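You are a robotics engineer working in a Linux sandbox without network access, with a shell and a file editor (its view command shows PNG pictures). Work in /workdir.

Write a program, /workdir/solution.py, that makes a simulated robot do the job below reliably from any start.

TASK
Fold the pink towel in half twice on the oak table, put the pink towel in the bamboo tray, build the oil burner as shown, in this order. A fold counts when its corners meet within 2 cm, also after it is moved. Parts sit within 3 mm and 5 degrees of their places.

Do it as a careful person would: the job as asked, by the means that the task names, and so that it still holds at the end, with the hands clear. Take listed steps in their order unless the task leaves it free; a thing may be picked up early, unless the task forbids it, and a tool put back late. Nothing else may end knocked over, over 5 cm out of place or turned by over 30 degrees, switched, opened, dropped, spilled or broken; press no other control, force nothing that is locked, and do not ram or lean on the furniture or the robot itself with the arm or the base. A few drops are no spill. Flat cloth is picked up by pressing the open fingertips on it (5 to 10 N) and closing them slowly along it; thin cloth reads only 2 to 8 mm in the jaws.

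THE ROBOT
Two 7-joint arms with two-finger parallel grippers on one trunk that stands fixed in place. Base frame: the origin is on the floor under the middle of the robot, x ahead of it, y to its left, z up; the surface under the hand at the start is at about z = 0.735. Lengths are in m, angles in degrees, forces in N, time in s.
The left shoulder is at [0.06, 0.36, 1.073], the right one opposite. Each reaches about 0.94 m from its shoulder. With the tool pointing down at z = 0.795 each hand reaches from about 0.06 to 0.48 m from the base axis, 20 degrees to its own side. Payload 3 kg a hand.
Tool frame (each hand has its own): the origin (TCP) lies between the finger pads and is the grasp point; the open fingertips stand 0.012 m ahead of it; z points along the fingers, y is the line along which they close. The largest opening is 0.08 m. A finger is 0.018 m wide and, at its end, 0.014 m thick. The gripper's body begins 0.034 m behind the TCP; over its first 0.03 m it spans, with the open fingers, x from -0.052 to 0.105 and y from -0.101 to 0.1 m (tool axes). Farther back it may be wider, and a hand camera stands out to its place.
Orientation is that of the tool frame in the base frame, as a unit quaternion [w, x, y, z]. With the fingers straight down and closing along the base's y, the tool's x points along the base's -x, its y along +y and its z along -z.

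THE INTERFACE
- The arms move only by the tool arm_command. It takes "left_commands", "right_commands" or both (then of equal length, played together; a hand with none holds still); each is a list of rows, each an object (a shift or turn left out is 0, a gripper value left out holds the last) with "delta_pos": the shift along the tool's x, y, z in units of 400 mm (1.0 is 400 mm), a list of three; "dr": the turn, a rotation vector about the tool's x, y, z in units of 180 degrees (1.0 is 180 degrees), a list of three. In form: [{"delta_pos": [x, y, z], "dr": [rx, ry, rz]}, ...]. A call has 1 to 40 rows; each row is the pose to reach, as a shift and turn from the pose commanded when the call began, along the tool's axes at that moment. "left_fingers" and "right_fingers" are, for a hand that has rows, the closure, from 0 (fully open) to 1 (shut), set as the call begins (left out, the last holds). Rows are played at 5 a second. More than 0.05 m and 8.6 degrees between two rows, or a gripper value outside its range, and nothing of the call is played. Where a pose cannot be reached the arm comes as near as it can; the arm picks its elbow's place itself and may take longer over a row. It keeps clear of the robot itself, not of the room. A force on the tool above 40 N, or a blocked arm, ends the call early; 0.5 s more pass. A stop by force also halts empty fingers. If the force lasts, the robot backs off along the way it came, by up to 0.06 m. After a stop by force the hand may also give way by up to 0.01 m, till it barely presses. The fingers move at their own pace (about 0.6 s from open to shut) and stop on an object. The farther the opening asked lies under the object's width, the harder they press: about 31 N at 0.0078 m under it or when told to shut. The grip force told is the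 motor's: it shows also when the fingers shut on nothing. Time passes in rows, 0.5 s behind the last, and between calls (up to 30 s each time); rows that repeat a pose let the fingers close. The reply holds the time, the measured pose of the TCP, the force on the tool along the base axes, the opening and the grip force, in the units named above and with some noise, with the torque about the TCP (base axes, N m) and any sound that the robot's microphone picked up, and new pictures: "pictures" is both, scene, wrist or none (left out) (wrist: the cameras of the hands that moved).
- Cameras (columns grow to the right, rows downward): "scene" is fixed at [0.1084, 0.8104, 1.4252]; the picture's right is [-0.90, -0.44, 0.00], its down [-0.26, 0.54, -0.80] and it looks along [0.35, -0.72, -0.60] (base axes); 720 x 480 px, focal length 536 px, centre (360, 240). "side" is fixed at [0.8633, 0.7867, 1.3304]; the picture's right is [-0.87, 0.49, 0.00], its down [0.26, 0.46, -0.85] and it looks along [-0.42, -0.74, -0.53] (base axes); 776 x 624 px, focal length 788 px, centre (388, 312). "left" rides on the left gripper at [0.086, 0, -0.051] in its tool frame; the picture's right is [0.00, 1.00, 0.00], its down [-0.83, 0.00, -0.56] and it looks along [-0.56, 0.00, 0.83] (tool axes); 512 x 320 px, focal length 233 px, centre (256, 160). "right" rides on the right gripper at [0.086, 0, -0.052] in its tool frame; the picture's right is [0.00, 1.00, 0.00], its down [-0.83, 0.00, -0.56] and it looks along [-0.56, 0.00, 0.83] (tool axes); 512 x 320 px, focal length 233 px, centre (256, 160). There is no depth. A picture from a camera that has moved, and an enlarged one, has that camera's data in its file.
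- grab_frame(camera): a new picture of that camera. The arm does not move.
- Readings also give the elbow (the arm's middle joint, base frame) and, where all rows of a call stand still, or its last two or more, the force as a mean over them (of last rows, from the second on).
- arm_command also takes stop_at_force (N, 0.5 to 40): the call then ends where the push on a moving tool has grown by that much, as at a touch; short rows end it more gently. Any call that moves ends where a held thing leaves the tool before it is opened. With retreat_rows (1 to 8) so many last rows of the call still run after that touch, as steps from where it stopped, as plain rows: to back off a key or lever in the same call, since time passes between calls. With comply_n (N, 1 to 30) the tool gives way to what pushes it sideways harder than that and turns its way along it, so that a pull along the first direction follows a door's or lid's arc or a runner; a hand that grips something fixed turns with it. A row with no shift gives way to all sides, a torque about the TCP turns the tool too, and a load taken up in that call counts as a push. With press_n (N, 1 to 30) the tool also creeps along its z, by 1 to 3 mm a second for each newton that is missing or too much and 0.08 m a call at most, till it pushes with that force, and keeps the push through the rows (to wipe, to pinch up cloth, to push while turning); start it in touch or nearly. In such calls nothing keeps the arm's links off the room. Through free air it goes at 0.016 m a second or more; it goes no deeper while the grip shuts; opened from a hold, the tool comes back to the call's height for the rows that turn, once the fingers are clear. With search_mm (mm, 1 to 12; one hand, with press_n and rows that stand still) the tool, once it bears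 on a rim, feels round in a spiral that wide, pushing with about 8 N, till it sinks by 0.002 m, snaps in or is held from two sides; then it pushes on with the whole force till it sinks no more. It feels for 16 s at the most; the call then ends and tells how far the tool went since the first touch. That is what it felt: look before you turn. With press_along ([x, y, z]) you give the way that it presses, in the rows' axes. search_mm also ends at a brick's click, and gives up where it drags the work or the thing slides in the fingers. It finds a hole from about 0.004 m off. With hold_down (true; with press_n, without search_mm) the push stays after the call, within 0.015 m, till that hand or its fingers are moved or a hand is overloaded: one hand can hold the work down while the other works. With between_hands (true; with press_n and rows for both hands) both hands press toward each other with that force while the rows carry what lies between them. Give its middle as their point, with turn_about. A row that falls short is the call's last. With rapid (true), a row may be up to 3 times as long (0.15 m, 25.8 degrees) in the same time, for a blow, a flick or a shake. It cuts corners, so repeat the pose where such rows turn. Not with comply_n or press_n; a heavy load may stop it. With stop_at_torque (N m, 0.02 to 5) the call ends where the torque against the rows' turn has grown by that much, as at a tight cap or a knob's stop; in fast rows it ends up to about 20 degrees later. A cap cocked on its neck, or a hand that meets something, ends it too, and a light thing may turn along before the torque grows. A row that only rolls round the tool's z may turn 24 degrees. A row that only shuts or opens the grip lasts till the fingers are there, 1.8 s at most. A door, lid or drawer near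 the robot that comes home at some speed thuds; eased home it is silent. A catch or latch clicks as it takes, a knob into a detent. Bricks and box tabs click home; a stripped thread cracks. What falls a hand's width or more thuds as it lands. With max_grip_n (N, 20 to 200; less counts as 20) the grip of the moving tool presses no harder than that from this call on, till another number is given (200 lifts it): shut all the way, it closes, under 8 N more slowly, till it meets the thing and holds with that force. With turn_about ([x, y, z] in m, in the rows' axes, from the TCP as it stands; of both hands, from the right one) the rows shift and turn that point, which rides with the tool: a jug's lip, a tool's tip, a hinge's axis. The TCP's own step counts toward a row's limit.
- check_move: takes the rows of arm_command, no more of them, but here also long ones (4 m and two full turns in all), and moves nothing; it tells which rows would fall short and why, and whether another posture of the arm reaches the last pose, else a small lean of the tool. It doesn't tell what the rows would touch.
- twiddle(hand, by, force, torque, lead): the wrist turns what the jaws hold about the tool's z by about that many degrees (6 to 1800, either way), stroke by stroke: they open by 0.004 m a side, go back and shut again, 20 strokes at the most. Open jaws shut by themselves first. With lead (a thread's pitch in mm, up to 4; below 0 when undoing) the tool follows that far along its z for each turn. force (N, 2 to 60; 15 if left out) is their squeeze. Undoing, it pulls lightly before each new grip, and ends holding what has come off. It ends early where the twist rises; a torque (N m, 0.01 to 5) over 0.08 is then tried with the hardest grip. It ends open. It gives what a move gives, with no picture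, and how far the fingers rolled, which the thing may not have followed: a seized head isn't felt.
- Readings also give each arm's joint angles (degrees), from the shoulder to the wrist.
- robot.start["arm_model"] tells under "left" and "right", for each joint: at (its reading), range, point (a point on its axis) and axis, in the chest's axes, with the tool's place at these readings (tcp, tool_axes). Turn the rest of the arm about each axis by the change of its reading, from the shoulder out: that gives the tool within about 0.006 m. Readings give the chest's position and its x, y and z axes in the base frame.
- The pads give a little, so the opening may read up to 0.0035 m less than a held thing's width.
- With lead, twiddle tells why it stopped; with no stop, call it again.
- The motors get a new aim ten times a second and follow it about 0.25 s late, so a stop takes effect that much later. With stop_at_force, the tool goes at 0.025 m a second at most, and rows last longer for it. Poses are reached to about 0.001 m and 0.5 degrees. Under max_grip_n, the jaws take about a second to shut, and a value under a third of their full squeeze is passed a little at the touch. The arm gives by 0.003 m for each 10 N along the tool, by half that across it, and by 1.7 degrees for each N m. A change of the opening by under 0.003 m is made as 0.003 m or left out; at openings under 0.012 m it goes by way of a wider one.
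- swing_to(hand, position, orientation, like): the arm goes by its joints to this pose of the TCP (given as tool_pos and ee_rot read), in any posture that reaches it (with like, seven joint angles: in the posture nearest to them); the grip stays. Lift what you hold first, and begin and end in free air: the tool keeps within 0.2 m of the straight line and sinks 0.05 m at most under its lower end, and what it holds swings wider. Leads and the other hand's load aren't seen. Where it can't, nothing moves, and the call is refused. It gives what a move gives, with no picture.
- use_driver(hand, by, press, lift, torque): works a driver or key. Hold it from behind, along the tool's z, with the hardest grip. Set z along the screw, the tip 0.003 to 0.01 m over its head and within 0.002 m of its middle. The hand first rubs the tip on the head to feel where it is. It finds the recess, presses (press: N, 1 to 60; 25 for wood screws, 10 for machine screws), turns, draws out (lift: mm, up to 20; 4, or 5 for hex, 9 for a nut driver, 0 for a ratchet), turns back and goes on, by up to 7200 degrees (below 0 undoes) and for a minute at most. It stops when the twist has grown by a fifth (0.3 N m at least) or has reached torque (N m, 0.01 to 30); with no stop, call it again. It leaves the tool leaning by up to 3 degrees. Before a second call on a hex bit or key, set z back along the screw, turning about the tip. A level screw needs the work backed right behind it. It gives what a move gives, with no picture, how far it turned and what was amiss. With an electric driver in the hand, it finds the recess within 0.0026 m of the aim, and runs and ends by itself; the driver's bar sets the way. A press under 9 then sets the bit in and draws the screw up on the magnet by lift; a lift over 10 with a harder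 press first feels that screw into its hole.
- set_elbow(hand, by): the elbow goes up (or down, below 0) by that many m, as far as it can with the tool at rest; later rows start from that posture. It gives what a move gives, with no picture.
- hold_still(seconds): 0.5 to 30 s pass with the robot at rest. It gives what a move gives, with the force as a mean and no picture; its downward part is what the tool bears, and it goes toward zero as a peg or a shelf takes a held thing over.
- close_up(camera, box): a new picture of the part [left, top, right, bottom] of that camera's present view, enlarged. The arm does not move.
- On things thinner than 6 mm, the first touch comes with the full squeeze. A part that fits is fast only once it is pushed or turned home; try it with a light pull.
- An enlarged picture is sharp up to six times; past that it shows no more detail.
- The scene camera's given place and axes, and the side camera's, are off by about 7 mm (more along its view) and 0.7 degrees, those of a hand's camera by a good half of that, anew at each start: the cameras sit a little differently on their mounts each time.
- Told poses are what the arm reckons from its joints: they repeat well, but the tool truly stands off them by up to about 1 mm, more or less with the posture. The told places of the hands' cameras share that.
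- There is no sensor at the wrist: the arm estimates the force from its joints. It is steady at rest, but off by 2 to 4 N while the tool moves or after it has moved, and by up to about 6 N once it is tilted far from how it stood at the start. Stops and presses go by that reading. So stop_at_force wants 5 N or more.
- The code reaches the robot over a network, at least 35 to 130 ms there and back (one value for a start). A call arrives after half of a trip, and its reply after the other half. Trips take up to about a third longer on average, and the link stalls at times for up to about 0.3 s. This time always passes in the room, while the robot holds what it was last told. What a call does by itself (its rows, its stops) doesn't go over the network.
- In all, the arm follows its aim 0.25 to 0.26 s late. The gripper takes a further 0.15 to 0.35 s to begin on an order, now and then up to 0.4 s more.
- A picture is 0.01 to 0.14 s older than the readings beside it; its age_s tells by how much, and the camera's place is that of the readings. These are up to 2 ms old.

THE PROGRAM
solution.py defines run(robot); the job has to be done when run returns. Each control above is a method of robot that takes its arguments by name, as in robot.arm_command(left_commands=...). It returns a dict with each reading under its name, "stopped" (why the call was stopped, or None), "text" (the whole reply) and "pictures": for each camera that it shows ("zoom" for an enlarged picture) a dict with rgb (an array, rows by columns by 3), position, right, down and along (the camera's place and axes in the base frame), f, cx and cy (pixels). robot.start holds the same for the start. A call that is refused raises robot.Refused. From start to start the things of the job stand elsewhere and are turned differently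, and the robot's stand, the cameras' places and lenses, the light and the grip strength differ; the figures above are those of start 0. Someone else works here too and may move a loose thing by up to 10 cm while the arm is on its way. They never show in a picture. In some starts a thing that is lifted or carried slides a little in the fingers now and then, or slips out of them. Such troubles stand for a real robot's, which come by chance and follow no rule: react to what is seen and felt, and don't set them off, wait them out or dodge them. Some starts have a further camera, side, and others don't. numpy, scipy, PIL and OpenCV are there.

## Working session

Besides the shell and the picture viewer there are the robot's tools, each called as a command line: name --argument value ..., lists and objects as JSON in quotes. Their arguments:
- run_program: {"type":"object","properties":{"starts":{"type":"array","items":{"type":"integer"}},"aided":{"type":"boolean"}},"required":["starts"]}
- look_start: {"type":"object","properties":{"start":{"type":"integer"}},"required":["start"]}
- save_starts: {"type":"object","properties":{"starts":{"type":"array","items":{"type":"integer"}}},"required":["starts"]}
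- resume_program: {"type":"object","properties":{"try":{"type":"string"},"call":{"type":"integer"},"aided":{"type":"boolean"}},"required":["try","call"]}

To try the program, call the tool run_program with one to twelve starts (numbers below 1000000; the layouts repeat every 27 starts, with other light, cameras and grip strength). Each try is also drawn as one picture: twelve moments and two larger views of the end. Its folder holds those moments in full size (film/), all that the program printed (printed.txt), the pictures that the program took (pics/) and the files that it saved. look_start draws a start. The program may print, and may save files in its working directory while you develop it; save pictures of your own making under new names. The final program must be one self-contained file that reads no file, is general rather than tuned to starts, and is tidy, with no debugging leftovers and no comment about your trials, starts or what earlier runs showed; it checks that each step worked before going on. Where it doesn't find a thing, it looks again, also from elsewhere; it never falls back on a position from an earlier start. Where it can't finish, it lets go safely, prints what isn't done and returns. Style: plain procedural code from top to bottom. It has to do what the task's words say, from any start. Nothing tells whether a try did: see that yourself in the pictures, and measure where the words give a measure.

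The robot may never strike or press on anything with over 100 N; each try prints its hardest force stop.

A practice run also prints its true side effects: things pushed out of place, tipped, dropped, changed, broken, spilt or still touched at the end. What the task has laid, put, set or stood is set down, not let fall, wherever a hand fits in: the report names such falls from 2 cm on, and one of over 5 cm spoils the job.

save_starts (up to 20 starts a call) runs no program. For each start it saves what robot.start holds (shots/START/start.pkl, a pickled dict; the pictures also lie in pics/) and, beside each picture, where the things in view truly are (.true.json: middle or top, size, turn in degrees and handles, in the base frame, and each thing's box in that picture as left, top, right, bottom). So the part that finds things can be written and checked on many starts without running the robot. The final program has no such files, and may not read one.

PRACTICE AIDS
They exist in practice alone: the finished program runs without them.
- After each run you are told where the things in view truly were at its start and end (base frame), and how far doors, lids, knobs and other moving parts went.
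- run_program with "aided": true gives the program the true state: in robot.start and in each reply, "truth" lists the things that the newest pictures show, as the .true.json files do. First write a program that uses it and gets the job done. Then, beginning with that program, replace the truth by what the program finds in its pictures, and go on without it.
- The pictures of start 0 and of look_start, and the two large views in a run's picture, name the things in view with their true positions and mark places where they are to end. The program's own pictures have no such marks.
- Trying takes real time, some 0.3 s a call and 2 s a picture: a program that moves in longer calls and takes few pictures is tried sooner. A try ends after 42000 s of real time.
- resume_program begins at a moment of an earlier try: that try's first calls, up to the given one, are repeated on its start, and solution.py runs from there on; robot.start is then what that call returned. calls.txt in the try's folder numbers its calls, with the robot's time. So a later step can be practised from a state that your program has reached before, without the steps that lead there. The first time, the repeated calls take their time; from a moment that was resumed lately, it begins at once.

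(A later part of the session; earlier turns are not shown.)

View /workdir/tmp/a.png

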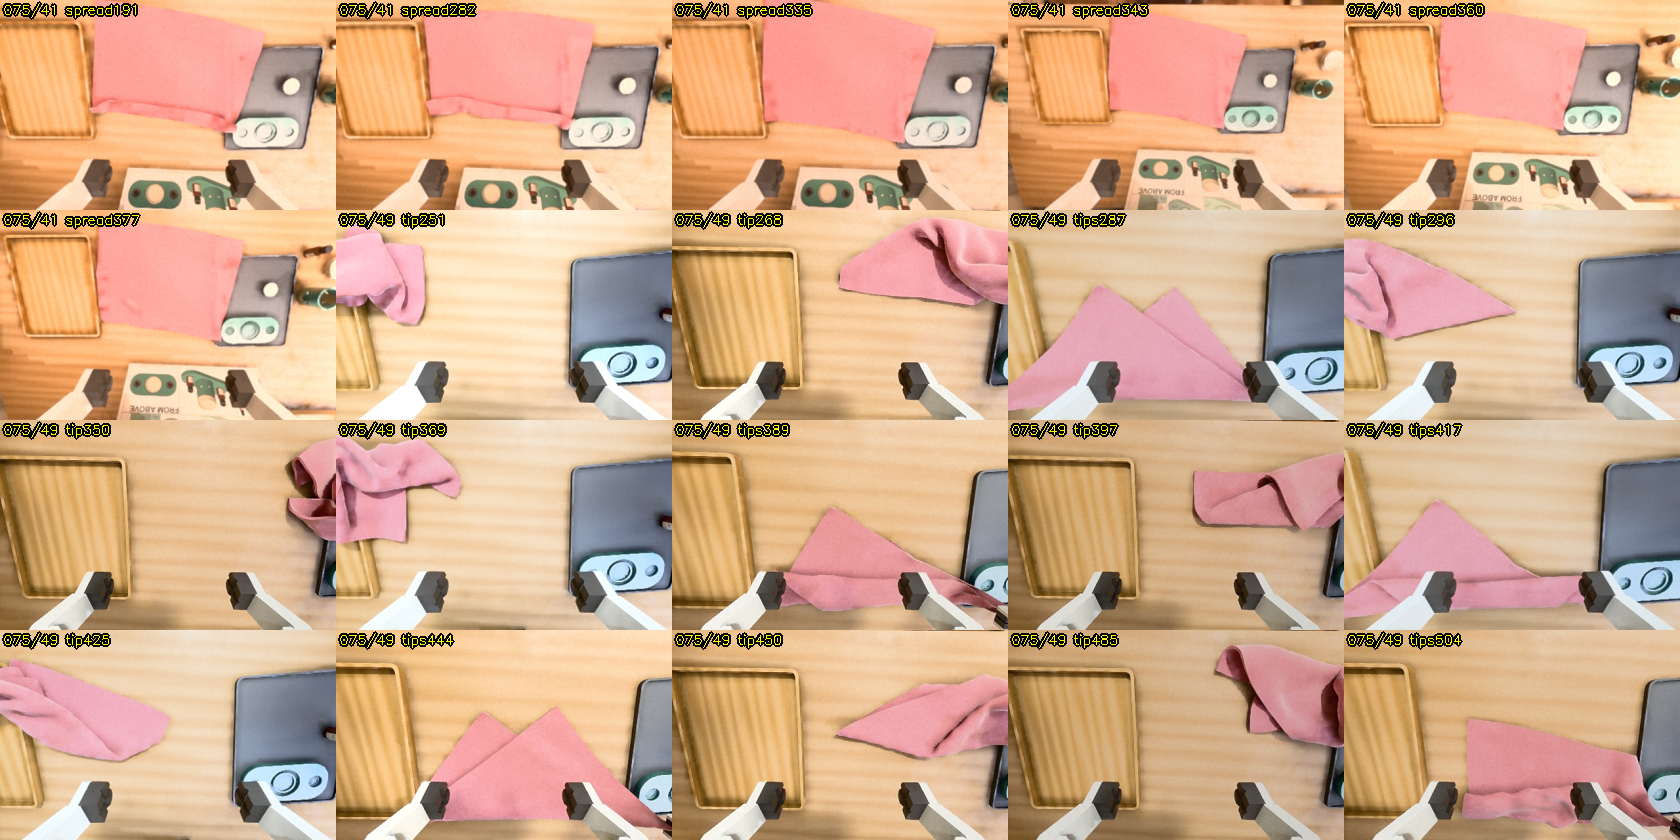

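```bash
cd /workdir && cat src/a_head.py && cat src/g_towel.py
```

```text
"""Fold a towel twice, lay it in the bamboo tray, then build the oil burner."""
import cv2
import numpy as np
from scipy import ndimage, optimize, spatial
from scipy.spatial.transform import Rotation

HANDS = ('left', 'right')
SIDE = {'left': 1, 'right': -1}
OTHER = {'left': 'right', 'right': 'left'}
TABLE = 0.735
UP = np.array([0.0, 0.0, 1.0])
ORIGIN = np.zeros(3)
CAMERA = np.array([0.086, 0.0, -0.0515])
CELL = 0.002
TEAL = (-1.3, 2, 0)

# The towel's sides, and how far from its corners it is pinched.
LONG, SHORT, INSET = 0.394, 0.292, 0.02

# Radius and height of each part, the radius where it is gripped, how far under its top the grasp point lies,
# and the mix of red, green and blue in which it is brighter than its surroundings.
PARTS = {
    'tealight': dict(radius=0.019, height=0.016, held=0.019, depth=-0.002, colour=(0, 0, 1)),
    'chimney': dict(radius=0.029, height=0.068, held=0.029, depth=0.010, colour=TEAL),
    'dish': dict(radius=0.029, height=0.021, held=0.029, depth=0.002, colour=(0, 0, 1)),
    'bottle': dict(radius=0.0125, height=0.061, held=0.010, depth=0.004),
}

ORDER = ('tealight', 'chimney', 'dish', 'bottle', 'bottle')

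state = {}
world = {}


class Trouble(Exception):
    """A step that cannot be finished."""


# ---------------------------------------------------------------- handling the towel

def choose_place():
    """Choose where the towel's near hem lies while it is folded: beside the bamboo tray, as near as the arms allow."""
    middle = world['bamboo'][0][1] + 0.128 + LONG / 2
    asides = np.abs([middle + SIDE[hand] * (LONG / 2 - INSET) - shoulder(hand)[1] for hand in HANDS])
    ends = np.maximum(world['front'] + 0.025, 0.06 + np.sqrt(np.maximum(0, 0.335 ** 2 - asides ** 2)))
    left, right = np.maximum(ends, ends.max() - 0.045)
    world['place'] = np.array([(left + right) / 2, middle, TABLE]), bearing((LONG - 2 * INSET, right - left))


def fold_place(depth=0.0, aside=0.0, z=TABLE):
    """A point behind and to the left of the middle of that hem."""
    origin, yaw = world['place']
    return at(origin + depth * heading(yaw) + aside * heading(yaw + 90), z)


def see_towel(near, distance, name, z=TABLE + 0.003):
    """The towel's whole outline, looking from farther off or from elsewhere where need be."""
    for _ in range(4):
        edge, whole = towel_outline(look_at('right', near, distance, name, opening=0.08), z)
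        if whole:
            return edge
        near = fold_place(0.15) if edge is None else edge.mean(0)
        distance = min(distance + 0.06, 0.48)
    if edge is None:
        raise Trouble('the towel was not found')
    return edge


def across(direction, near_yaw):
    """The orientation, nearest to a yaw, in which the fingers close along a direction."""
    return down(near_yaw + (bearing(direction) - near_yaw) % 180 - 90)


def gripping(hands):
    return all(0.0015 < gap(hand) < 0.02 for hand in hands)


def marks_near(edge, p, reach=0.03):
    return edge[np.linalg.norm((edge - p)[:, :2], axis=1) < reach]


def outer_corner(edge, guess, *ways):
    """The corner that just holds the outline near a guess, between sides that run these two ways."""
    marks = [] if edge is None else marks_near(edge, guess, 0.045)
    return guess + sum(way * ((marks - guess) @ way).min() for way in ways) if len(marks) else guess


def outline_shift(hand, marks):
    """How far these marks of the towel's outline lie off in a close look; None if the outline is no longer there."""
    edge = towel_outline(snap(hand, 'hover'), marks[0, 2])[0]
    if edge is None:
        return None
    tree, shift = spatial.cKDTree(edge), np.zeros(3)
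    for _ in range(15):
        misses, nearest = tree.query(marks + shift)
        shift = (edge[nearest] - marks).mean(0)
    note_shift(hand, shift, misses)  # DEV
    return shift if np.linalg.norm(shift) < 0.03 and np.median(misses) < 0.006 else None


def press_on(hand, p, R, opening, force, marks=None):
    """Press the open fingers down at p, following the marks. False, with the hand in the air, if that can't be done."""
    if not travel({hand: (at(p, 0.81), R)}, 0.86, {hand: opening}, rest=1):
        return False
    shift = ORIGIN if marks is None else outline_shift(hand, marks)
    if shift is None:
        return False
    move({hand: (at(p + shift, 0.785), R)})
    move({hand: (p + shift + UP * 0.004, R)}, step=0.003, stop_at_force=8)
    stay([hand], 3, press_n=force)
    note_joints('', hand, 45)  # DEV
    if abs(state['now'][hand + '_joint angles'][4]) < 110:
        return True
    unwind(hand)
    return False


def shut_on_cloth(hand, force):
    """Shut the fingers, easing off the table if they jam on it. True if they hold cloth."""
    if not stay([hand], 1, {hand: 0}, press_n=force, max_grip_n=200):
        move({hand: (pose(hand)[0] + UP * 0.002, pose(hand)[1])}, openings={hand: 0}, rest=2)
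    return gripping([hand])


def pinch_edge(hand, p, out, R, marks, opening=0.034, lean=7, beyond=0.004, rolls=(7, 3, 0)):
    """Take flat cloth by its edge at p: the inner finger pins it while the outer one scoops the edge up against it."""
    if not press_on(hand, at(p - (opening / 2 - beyond) * out, 0.751), leaned(R, out, lean), opening, 6, marks):
        return False
    stroke = (opening - 0.012) / 3.2
    for roll in rolls:
        p, R = pose(hand)
        opening -= stroke
        shift = (UP * np.radians(roll) * opening - out * stroke) / 2
        play({hand: [(p + shift * share, leaned(R, out, -roll * share)) for share in (0.5, 1)]}, {hand: opening}, press_n=6)
    return shut_on_cloth(hand, 6)


def bite(hand, p, R, opening, marks):
    """Take a corner of cloth between fingers that stand on the table on both sides of it."""
    if not press_on(hand, at(p, 0.748), R, opening, 5, marks):
        return False
    for step in np.arange(opening - 0.015, 0.025, -0.015):
        stay([hand], 1, {hand: step}, press_n=5)
    return shut_on_cloth(hand, 5)


def gather(hand, p, R):
    """Pinch up a pleat of cloth between fingers that both stand on it."""
    if not press_on(hand, at(p, 0.75), R, 0.04, 5):
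        return False
    for step in (0.03, 0.02):
        stay([hand], 1, {hand: step}, press_n=5)
    return shut_on_cloth(hand, 5)


def release(hands, opening=0.05):
    if hands:
        stay(hands, 1, dict.fromkeys(hands, opening))
        rise(hands, 0.08)


def has_room(hand, p, R, points, opening=0.05):
    """Whether a hand can close at p without meeting anything but the towel."""
    return (on_table(p) and strain(hand, at(p, 0.79), R) < 0.01
            and all(clearance(p, R, opening * share, points) > 0.002 for share in (1, 0.5, 0)))


def plan_corner(hand, corner, flat, turn, points):
    """How a hand takes a corner: the inset of an edge pinch (0 for a bite) and the orientations for taking and holding it."""
    tip, hem, side = corner
    hold = down(turn - 90 * SIDE[hand])
    for inset in (INSET, 0.03, 0.04, 0) if flat else (0, INSET, 0.03):
        inward = hem if inset else unit(hem + side)
        take = across(np.cross(inward, UP), turn - 90 * SIDE[hand])
        p, opening = (tip + inset * hem + 0.013 * side, 0.04) if inset else (tip + INSET * inward, 0.05)
        if has_room(hand, at(p, 0.752), take, points, opening) and has_room(hand, at(p, 0.764), hold, points, 0.01):
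            return corner, inset, take, hold
    return None


def plan_hem(edge, spread):
    """A plan for each hand to take a corner of the likeliest hem that both have room for; none if there is no such hem."""
    points, quality = obstacles(), dict(outline_corners(edge))
    pairs = hem_pairs(edge)
    if spread:
        pairs = sorted(((score - 3 * (edge[i, 0] + edge[j, 0]) / 2, i, j) for score, i, j in pairs
                        if apart(edge[i], edge[j]) > 0.345), reverse=True)
    for score, first, second in pairs:
        if score < pairs[0][0] - (1.0 if spread else 0.3):
            break
        (a, a_hem, a_side), (b, b_side, b_hem) = corner_at(edge, first), corner_at(edge, second)
        ends = sorted([((a, a_hem, a_side), quality[first]), ((b, b_hem, b_side), quality[second])], key=lambda end: -end[0][0][1])
        chord = unit(ends[0][0][0] - ends[1][0][0])
        plans = {hand: plan_corner(hand, corner, spread and sharp > 0.8 and abs(corner[1] @ chord) > 0.9, bearing(chord) - 90, points)
                 for hand, (corner, sharp) in zip(HANDS, ends)}
        note_hem(score, a, b, plans, quality[first], quality[second])  # DEV
        if all(plans.values()) and apart(a, b) > 0.21:
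            return plans
    return {}


def take_corner(hand, edge, plan):
    """Take a corner as planned, trying again if the fingers close on nothing."""
    (tip, hem, side), inset, take, hold = plan
    marks, out = marks_near(edge, tip), -unit(side - (side @ hem) * hem)
    for depth in (0.018, 0.013, 0.028):
        if inset:
            taken = pinch_edge(hand, tip + inset * hem, out, take, marks)
        else:
            taken = bite(hand, tip + depth * unit(hem + side), take, 2 * depth + 0.018, marks)
        if taken:
            return inset or move({hand: (pose(hand)[0] + UP * 0.012, hold)})
        if pose(hand)[0][2] > 0.8:
            break
        release([hand])
    return False


def take_one(edge, indices, hands):
    """Take the first of these corners of an outline that one of these hands has room for."""
    points = obstacles()
    for index in indices:
        tip, ahead, behind = corner = corner_at(edge, index)
        inward = unit(ahead + behind)
        for hand in hands[::1 if tip[1] > fold_place()[1] else -1]:
            R = across(np.cross(inward, UP), -60 * SIDE[hand])
            if has_room(hand, at(tip + INSET * inward, 0.752), R, points):
                note_one(hand, tip, inward)  # DEV
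                make_way(OTHER[hand])
                return take_corner(hand, edge, (corner, 0, R, R))
    return False


def take_anywhere(edge, turn):
    """Take the towel's top layer, near a corner of its outline if there is room; each turn begins at another one."""
    points, middle, contour = obstacles(), edge.mean(0), edge[:, :2].astype(np.float32)
    tips = sorted((edge[index] for index, _ in outline_corners(edge)), key=lambda p: p[1])
    spots = [p + 0.05 * unit(middle - p) for p in np.roll(tips, -turn, 0)]
    spots += [middle + share * (p - middle) for share in (0.6, 0.3, 0) for p in np.roll(edge, 70 * turn, 0)[::25]]
    for p in sorted(spots, key=lambda p: cv2.pointPolygonTest(contour, tuple(p[:2]), True) < 0.025):
        for hand in HANDS[::1 if p[1] > fold_place()[1] else -1]:
            for R in (down(-yaw * SIDE[hand]) for yaw in (45, 0, 90)):
                if has_room(hand, at(p, 0.756), R, points):
                    note_one(hand, p, UP)  # DEV
                    park(OTHER[hand])
                    return gather(hand, p, R)
    return False


def take_next(hand):
    """Take the corner that trails farthest from the other hand, which lets go first if it is in the way."""
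    other = OTHER[hand]
    edge = towel_outline(look_at(hand, fold_place(0.09, 0.1 * SIDE[hand] - 0.03), 0.3, 'tip', opening=0.08))[0]
    corners = [] if edge is None else outline_corners(edge)
    indices = sorted((index for index, _ in corners if apart(edge[index], pose(other)[0]) > 0.1),
                     key=lambda index: -SIDE[hand] * edge[index, 1])[:1]
    if indices and apart(edge[indices[0]], pose(other)[0]) < 0.25:
        put_down(other, -0.03 + 0.2 * SIDE[other])
    return take_one(edge, indices, [hand])


def both_hands(depth, half, z, aside=0.0):
    """Both hands over the folding place with the towel between them, this far behind its near edge."""
    return {hand: (fold_place(depth, aside + SIDE[hand] * half, z), down(world['place'][1] - 90 * SIDE[hand])) for hand in HANDS}


def hang_towel(widest):
    """Lift the towel, draw it straight between the hands and shake it out. Returns half their distance; 0 after a slip."""
    half = min(apart(pose('left')[0], pose('right')[0]) / 2, widest) - 0.008
    lifted = {hand: (at(pose(hand)[0], max(0.8, pose(hand)[0][2])), pose(hand)[1]) for hand in HANDS}
    if not (move(lifted, both_hands(0.1, half, 0.95), both_hands(0.1, half, 1.07), step=0.035) and gripping(HANDS)):
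        return 0
    raise_elbows(HANDS)
    taut = not move(both_hands(0.1, widest, 1.07), step=0.002, stop_at_force=5)
    note_grip('taut', 'left')  # DEV
    half = apart(pose('left')[0], pose('right')[0]) / 2 - 0.003 * taut
    move(*(both_hands(depth, half, 1.07) for depth in (0.14, 0.1, 0.06, 0.1) * 2), step=0.048, rest=5)
    return half if gripping(HANDS) else 0


def trail_towel(hand):
    """Let the towel hang from one hand and draw it sideways onto the table, so that its lowest corner trails."""
    other, depth, landing = OTHER[hand], 0.09, -0.03 - 0.1 * SIDE[hand]
    if gripping(HANDS):
        move(both_hands(0.1, 0.12, 1.1), step=0.035)
    stay([other], 1, {other: 0.08})
    park(other)
    p, R = pose(hand)
    top, hold = fold_place(depth, landing, 1.225), down(world['place'][1] - 90 * SIDE[hand])
    high = leaned(hold, shoulder(hand) - top, 25)
    move({hand: (at(p, max(p[2], 0.82)), R)}, {hand: (at((p + top) / 2, max(p[2], 1.05)), hold)}, {hand: (top, high)}, step=0.03, rest=4)
    way = ((0.1, 1.175, high), (0.2, 1.125, hold), (0.37, 0.86, hold))
    return move(*({hand: (fold_place(depth, landing + run * SIDE[hand], z), R)} for run, z, R in way), step=0.025) and gripping([hand])


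def put_down(hand, aside):
    """Lay the end of the trailing towel down on the folding place."""
    move({hand: (fold_place(0.14, aside, 0.785), pose(hand)[1])}, step=0.02)
    release([hand])


def put_back():
    """Lay down on the table what the hands still hold."""
    holding = [hand for hand in HANDS if gripping([hand])]
    if holding and pose(holding[0])[0][2] > 0.86:
        holding = holding[:1]
        trail_towel(holding[0])
    if len(holding) == 1 and pose(holding[0])[0][2] > 0.84:
        put_down(holding[0], 0.05 * SIDE[holding[0]])
    elif holding:
        move({hand: (at(pose(hand)[0], 0.775), pose(hand)[1]) for hand in holding}, step=0.02)
    release([hand for hand in HANDS if gap(hand) < 0.02])


def lay_half(half, aside, nearer=0.0):
    """Drag the lower half of the hanging towel onto the table, so that its free hem trails flat toward the robot."""
    way = ((-0.045, 1.024), (-0.005, 1.005), (0.045, 0.965), (0.165, 0.92), (0.186, 0.875))
    return (move(*(both_hands(depth - nearer, half, 1.09, aside) for depth in (0, -0.045)), step=0.03, rest=3)
            and move(*(both_hands(depth - nearer, half, z, aside) for depth, z in way), step=0.02)
            and gripping(HANDS))


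def farthest():
    """How far back the leaflet lets the hands lay the towel."""
    return np.clip(((leaflet_points() - fold_place()) @ heading(world['place'][1])).min() - 0.095, 0.186, 0.275)


def take_upper_tip(hand):
    """Two corners trail from the towel's diagonal. Take the one on this hand's side, unless it lies beneath the other.

    The hem of the upper one runs on across the cloth, past the notch between the two."""
    view = look_at(hand, fold_place(0.09, 0.04 * SIDE[hand]), 0.27, 'tips', opening=0.08)
    edge = towel_outline(view)[0]
    corners = [] if edge is None else [index for index, _ in outline_corners(edge)]
    tips = sorted(corners, key=lambda index: apart(edge[index], fold_place(-0.2)))[:2]
    if len(tips) < 2:
        return False
    left, right = sorted(tips, key=lambda index: -edge[index, 1])
    run = np.roll(edge, -left, 0)[:(right - left) % len(edge) + 1]
    notch = run[np.argmax(np.cross(run - edge[left], edge[left] - edge[right])[:, 2])]
    image, shifts, tips = tones(view), shift_grid(0.003), dict(left=left, right=right)

    def hem_score(side):
        ways = [heading(yaw) for yaw in bearing(notch - edge[tips[side]]) + np.arange(-12, 13, 2)]
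        return max(edge_score(view, image, line(notch + 0.015 * way, notch + 0.06 * way, 24), 1.5, shifts).max() for way in ways)

    note_tips(hand, hem_score('left'), hem_score('right'), edge[left], edge[right])  # DEV
    return hem_score(hand) > hem_score(OTHER[hand]) and take_one(edge, [tips[hand]], [hand])


def find_hem(hand, free):
    """Get from any hold on the towel to its diagonal, by the corners that hang lowest, and from there to a long hem.

    free is the hand that first lets go of the diagonal. Returns half the hands' distance, or 0 if that fails."""
    half = 0
    for _ in range(8):
        diagonal = half > 0.205 and lay_half(half, -0.02) and move(both_hands(farthest(), half, 0.82, -0.02), step=0.025)
        hand = hand if gripping([hand]) else OTHER[hand]
        if diagonal:
            release([free])
            hand = free = OTHER[free]
            taken = take_upper_tip(OTHER[hand])
        else:
            taken = gripping([hand]) and trail_towel(hand) and take_next(OTHER[hand])
            if not taken:
                break
        hand, half = OTHER[hand] if taken else hand, hang_towel(0.24) if gripping(HANDS) else 0
        if diagonal and 0.16 < half < 0.195:
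            return half
    return 0


def free_corners():
    """The two corners of the hem that lies on the table, as the hands' cameras see them; None unless it lies flat."""
    corners = [corner_near(towel_outline(snap(hand, 'half'))[0], fold_place(0.01, SIDE[hand] * LONG / 2), 0.05)
               for hand in HANDS]
    note_half(corners)  # DEV
    if any(corner is None for corner in corners) or abs(apart(corners[0][0], corners[1][0]) - LONG) > 0.012:
        return None
    return corners[0][0], corners[1][0]


def fold_over(half, aside, left, right):
    """Bring the held hem down on the one that lies on the table, let go and stroke it home."""
    along = unit(left - right)
    back = np.cross(along, UP)

    def hem(short, z):
        middle = (left + right) / 2 + (aside - 0.011) * along + (short - 0.001) * back
        return {hand: (at(middle + SIDE[hand] * (half * along + 0.004 * back), z), across(back, -90 * SIDE[hand])) for hand in HANDS}

    if not (move(hem(0.13, 0.862), hem(0.08, 0.815), hem(0.026, 0.772), step=0.02) and gripping(HANDS)):
        return False
    note_before(1)  # DEV
    move(hem(0.018, 0.77), hem(0.011, 0.768), step=0.008, openings=dict.fromkeys(HANDS, 0.032))
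    move(hem(-0.03, 0.772), step=0.012)
    move(hem(-0.03, 0.8), hem(-0.01, 0.83), rest=1)
    note_after(1)  # DEV
    move(hem(0.03, 0.86))
    return True


def measures(edge, length, width):
    """Whether an outline is that of a neat rectangle of this size."""
    _, sides, fill = box_of(edge)
    note_box(sides, fill)  # DEV
    return -0.015 < sides[0] - length < 0.014 + 0.06 * length and -0.015 < sides[1] - width < 0.024 and fill > 0.86


def take_towel(turn, method):
    """Look at the towel and hang it up by a long hem.

    A loose 'heap' is taken by its corners, 'layered' cloth only if it lies spread out, a 'tangle' never.
    Returns half the hands' distance, or 0 after a mishap, and their insets if both hold the hem flat."""
    edge = see_towel(fold_place(0.125), 0.39, 'spread')
    spread = signed_area(edge) > 0.62 * LONG * SHORT
    plans = plan_hem(edge, spread) if method == 'heap' or method == 'layered' and spread else {}
    corners = [index for index, _ in sorted(outline_corners(edge), key=lambda corner: -corner[1])]
    if plans:
        park('right')
        if all(take_corner(hand, edge, plans[hand]) for hand in HANDS):
            half = hang_towel(LONG / 2 - 0.005)
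            insets = [plans[hand][1] for hand in HANDS]
            if half > 0.143 or pose('left')[0][2] < 0.86:
                return half, insets if all(insets) and 2 * half + sum(insets) > LONG - 0.016 else None
    elif not (method == 'heap' and take_one(edge, corners, HANDS)):
        take_anywhere(edge, turn)
    hand = min(HANDS, key=gap)
    return find_hem(hand, 'left' if np.prod((pose(hand)[0] - edge.mean(0))[:2]) > 0 else 'right'), None


def fold_once(method):
    """Hang the towel up by a long hem; fold it if it hangs straight, else lay it out flat and take it anew."""
    mishaps = 0
    for turn in range(14):
        half, insets = take_towel(turn, 'tangle' if mishaps % 3 == 2 else method)
        aside, nearer = ((insets[1] - insets[0]) / 2, 0) if insets else (0.004, 0.012)
        for _ in range(2 if insets else 1):
            laid = half and lay_half(half, aside, nearer)
            corners = laid and insets and free_corners()
            if corners or not laid:
                break
        if corners and fold_over(half, aside, *corners):
            return
        if laid and not corners:
            move(both_hands(min(farthest(), 0.23), half, 0.805, aside), step=0.025)
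        method, mishaps = 'layered', 0 if laid else mishaps + 1
        put_back()
    raise Trouble('the towel could not be spread out and folded')


def fold_end(edge):
    """Take the strip by its left end, draw it clear of the bamboo tray and lay that end on the other one."""
    hand = 'right'
    corner, _, _, left = box_of(edge)[0]
    along = unit(left - corner)
    back, R = np.cross(along, UP), across(along, 0)
    corner, left = outer_corner(edge, corner, back, along), outer_corner(edge, left, back, -along)

    def room(spot):
        within = inside(spot + np.linspace(-0.06, 0.021, 12)[:, None] * along, *world['tray'], 0.27, 0.22)
        return min(0.014, max(-within.max(), within.min() - 0.005))

    def end(short, z, behind=0.0):
        return {hand: (at(corner + (depth + behind) * back + short * along, z), R)}

    spot = max((edge[np.argmin(np.linalg.norm((edge - left - depth * back)[:, :2], axis=1))]
                for depth in (0.06, 0.065, 0.055, 0.07, 0.05, 0.075, 0.08)), key=room)
    depth = (spot - left) @ back
    note_spot(depth, room(spot))  # DEV
    if not (pinch_edge(hand, spot, along, R, marks_near(edge, spot), OP2, 10, 0.005, (8, 4, 0)) and gap(hand) > 0.0055):
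        return False
    p, draw = pose(hand)[0], max(0, world['bamboo'][0][1] + 0.163 - corner[1]) * along
    corner = corner + draw
    if not (move({hand: (at(p, 0.772), R)}, {hand: (at(p + draw, 0.775), R)}, step=0.01)
            and move(end(0.3, 0.86), end(0.19, 0.915), step=0.025)
            and move(end(0.12, 0.86), end(0.075, 0.81), step=0.02, rest=1) and gripping([hand])):
        return False
    guess = corner  # DEV
    corner = outer_corner(towel_outline(snap(hand, 'top'), TABLE + 0.01)[0], corner, back, along)
    note_top(corner, guess)  # DEV
    move(end(0.003 + OP2, 0.784, 0.006), end(OP2 - 0.002, 0.782, 0.006), step=0.012)
    note_before(2)  # DEV
    stroke = ((OP2 - 0.012, 0.78), (OP2 - 0.032, 0.778), (-0.035, 0.782), (-0.045, 0.84))
    move(*(end(short, z, 0.006) for short, z in stroke), step=0.015, openings={hand: 0.04})
    return True


def fold_again():
    """Fold the strip in half. False if the first fold turns out untidy."""
    for _ in range(3):
        edge = see_towel(fold_place(0.07), 0.3, 'strip', TABLE + 0.006)
        if not measures(edge, LONG, SHORT / 2):
            return False
        if fold_end(edge):
            return True
        release(['right'])
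    return False


def corner_spread(view, guess, ways, level):
    """How far apart the corners of the layers lie: the tips in the outline, and the top layer's corner within it."""
    edge = towel_outline(view, level + 0.008)[0]
    if edge is None or len(marks_near(edge, guess, 0.04)) == 0:
        return 1.0
    marks = marks_near(edge, guess, 0.04)
    tips = [marks[np.argmin(marks @ (a + 0.4 * b))] for a, b in (ways, ways[::-1])]
    tips += [p for p in edge[turning(edge, 2) > 55] if apart(p, tips[0]) < 0.045]
    start, image, shifts = at(tips[0], level + 0.019), tones(view), shift_grid(0.025) + 0.013 * sum(ways)
    scores = np.min([np.max([edge_score(view, image, line(start + 0.002 * heading(yaw), start + 0.025 * heading(yaw), 16), 1.5, shifts)
                             for yaw in bearing(way) + np.arange(-20, 21, 4)], 0) for way in ways], 0).reshape(51, 51)
    wedges = shifts[((scores == ndimage.maximum_filter(scores, 7)) & (scores >= min(0.55, 0.8 * scores.max()))).ravel(), 0]
    tips.append(start + wedges[np.argmax(wedges @ sum(ways))])
    spread = max(apart(a, b) for a in tips for b in tips)
    note_spread(spread)  # DEV
    return spread


def draw_into_tray(hand, inward):
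    """Draw the folded towel into the tray by its corner, so that it trails round to fit, and lower that corner."""
    p, centre = at(pose(hand)[0], 0.782), world['bamboo'][0]
    stops = [(p + 0.135 * (inward - heading(yaw)), down(yaw)) for yaw in np.linspace(bearing(inward), max(105, bearing(inward)), 5)]
    way = ((-0.015, 0.08, 110), (-0.01, 0.03, 115), (0.003, -0.018, 125), (0.028, -0.05, 135), (0.078, -0.055, 145))
    stops += [(at(centre + (x, y, 0), 0.785), down(yaw)) for x, y, yaw in way if centre[1] + y < p[1] or yaw == 145]
    move(*({hand: stop} for stop in stops), step=0.012)
    p, R = pose(hand)
    move({hand: (at(p, min(p[2], 0.76)), R)}, step=0.008)


def put_in_tray(limit):
    """Put the folded towel in the tray by the corner where its four layers end. False if they lie over limit apart.

    Gripping that corner from both sides and letting it go also pats the layers together."""
    hand, corner, near = 'right', fold_place(0, -LONG / 2), fold_place(0.05, -0.07)
    find_bamboo()
    for depth in (0.031, 0.027, 0.033, 0.03, 0.028, 0.031, 0.029):
        edge = see_towel(near, 0.3, 'packet', TABLE + 0.014)
        if not measures(edge, LONG / 2, SHORT / 2):
            return False
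        box = box_of(edge)[0]
        nearest = np.argmin(np.linalg.norm((box - corner)[:, :2], axis=1))
        ways = [unit(box[(nearest + way) % 4] - box[nearest]) for way in (1, -1)]
        corner, inward = outer_corner(edge, box[nearest], *ways), unit(sum(ways))
        p, R = corner + depth * inward, down(bearing(inward))
        travel({hand: (at(p, 0.82), R)}, 0.86, {hand: 0.08}, rest=1)
        in_tray = inside(edge, *world['bamboo'], 0.284, 0.23).min() > -0.004
        spread = corner_spread(snap(hand, 'corner'), corner, ways, TABLE + 0.004 * in_tray)
        if in_tray and experiment(hand, corner, inward, R): continue  # DEV
        if in_tray and spread < limit or spread > 0.035:
            return spread < limit
        if bite(hand, p, R, 0.08, marks_near(edge, corner)) and gap(hand) > 0.0075 and not in_tray:
            draw_into_tray(hand, inward)
            corner, near = pose(hand)[0], world['bamboo'][0]
        release([hand], 0.08)
    return False


def fold_towel():
    """Fold the towel twice and put it in the tray, measuring it after each step; if it is untidy, start afresh."""
    for attempt in range(10):
        fold_once('layered' if attempt else 'heap')
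        if fold_again() and put_in_tray(0.018 + 0.0005 * attempt):
            return
    raise Trouble('the towel does not lie neatly folded in the tray')
```

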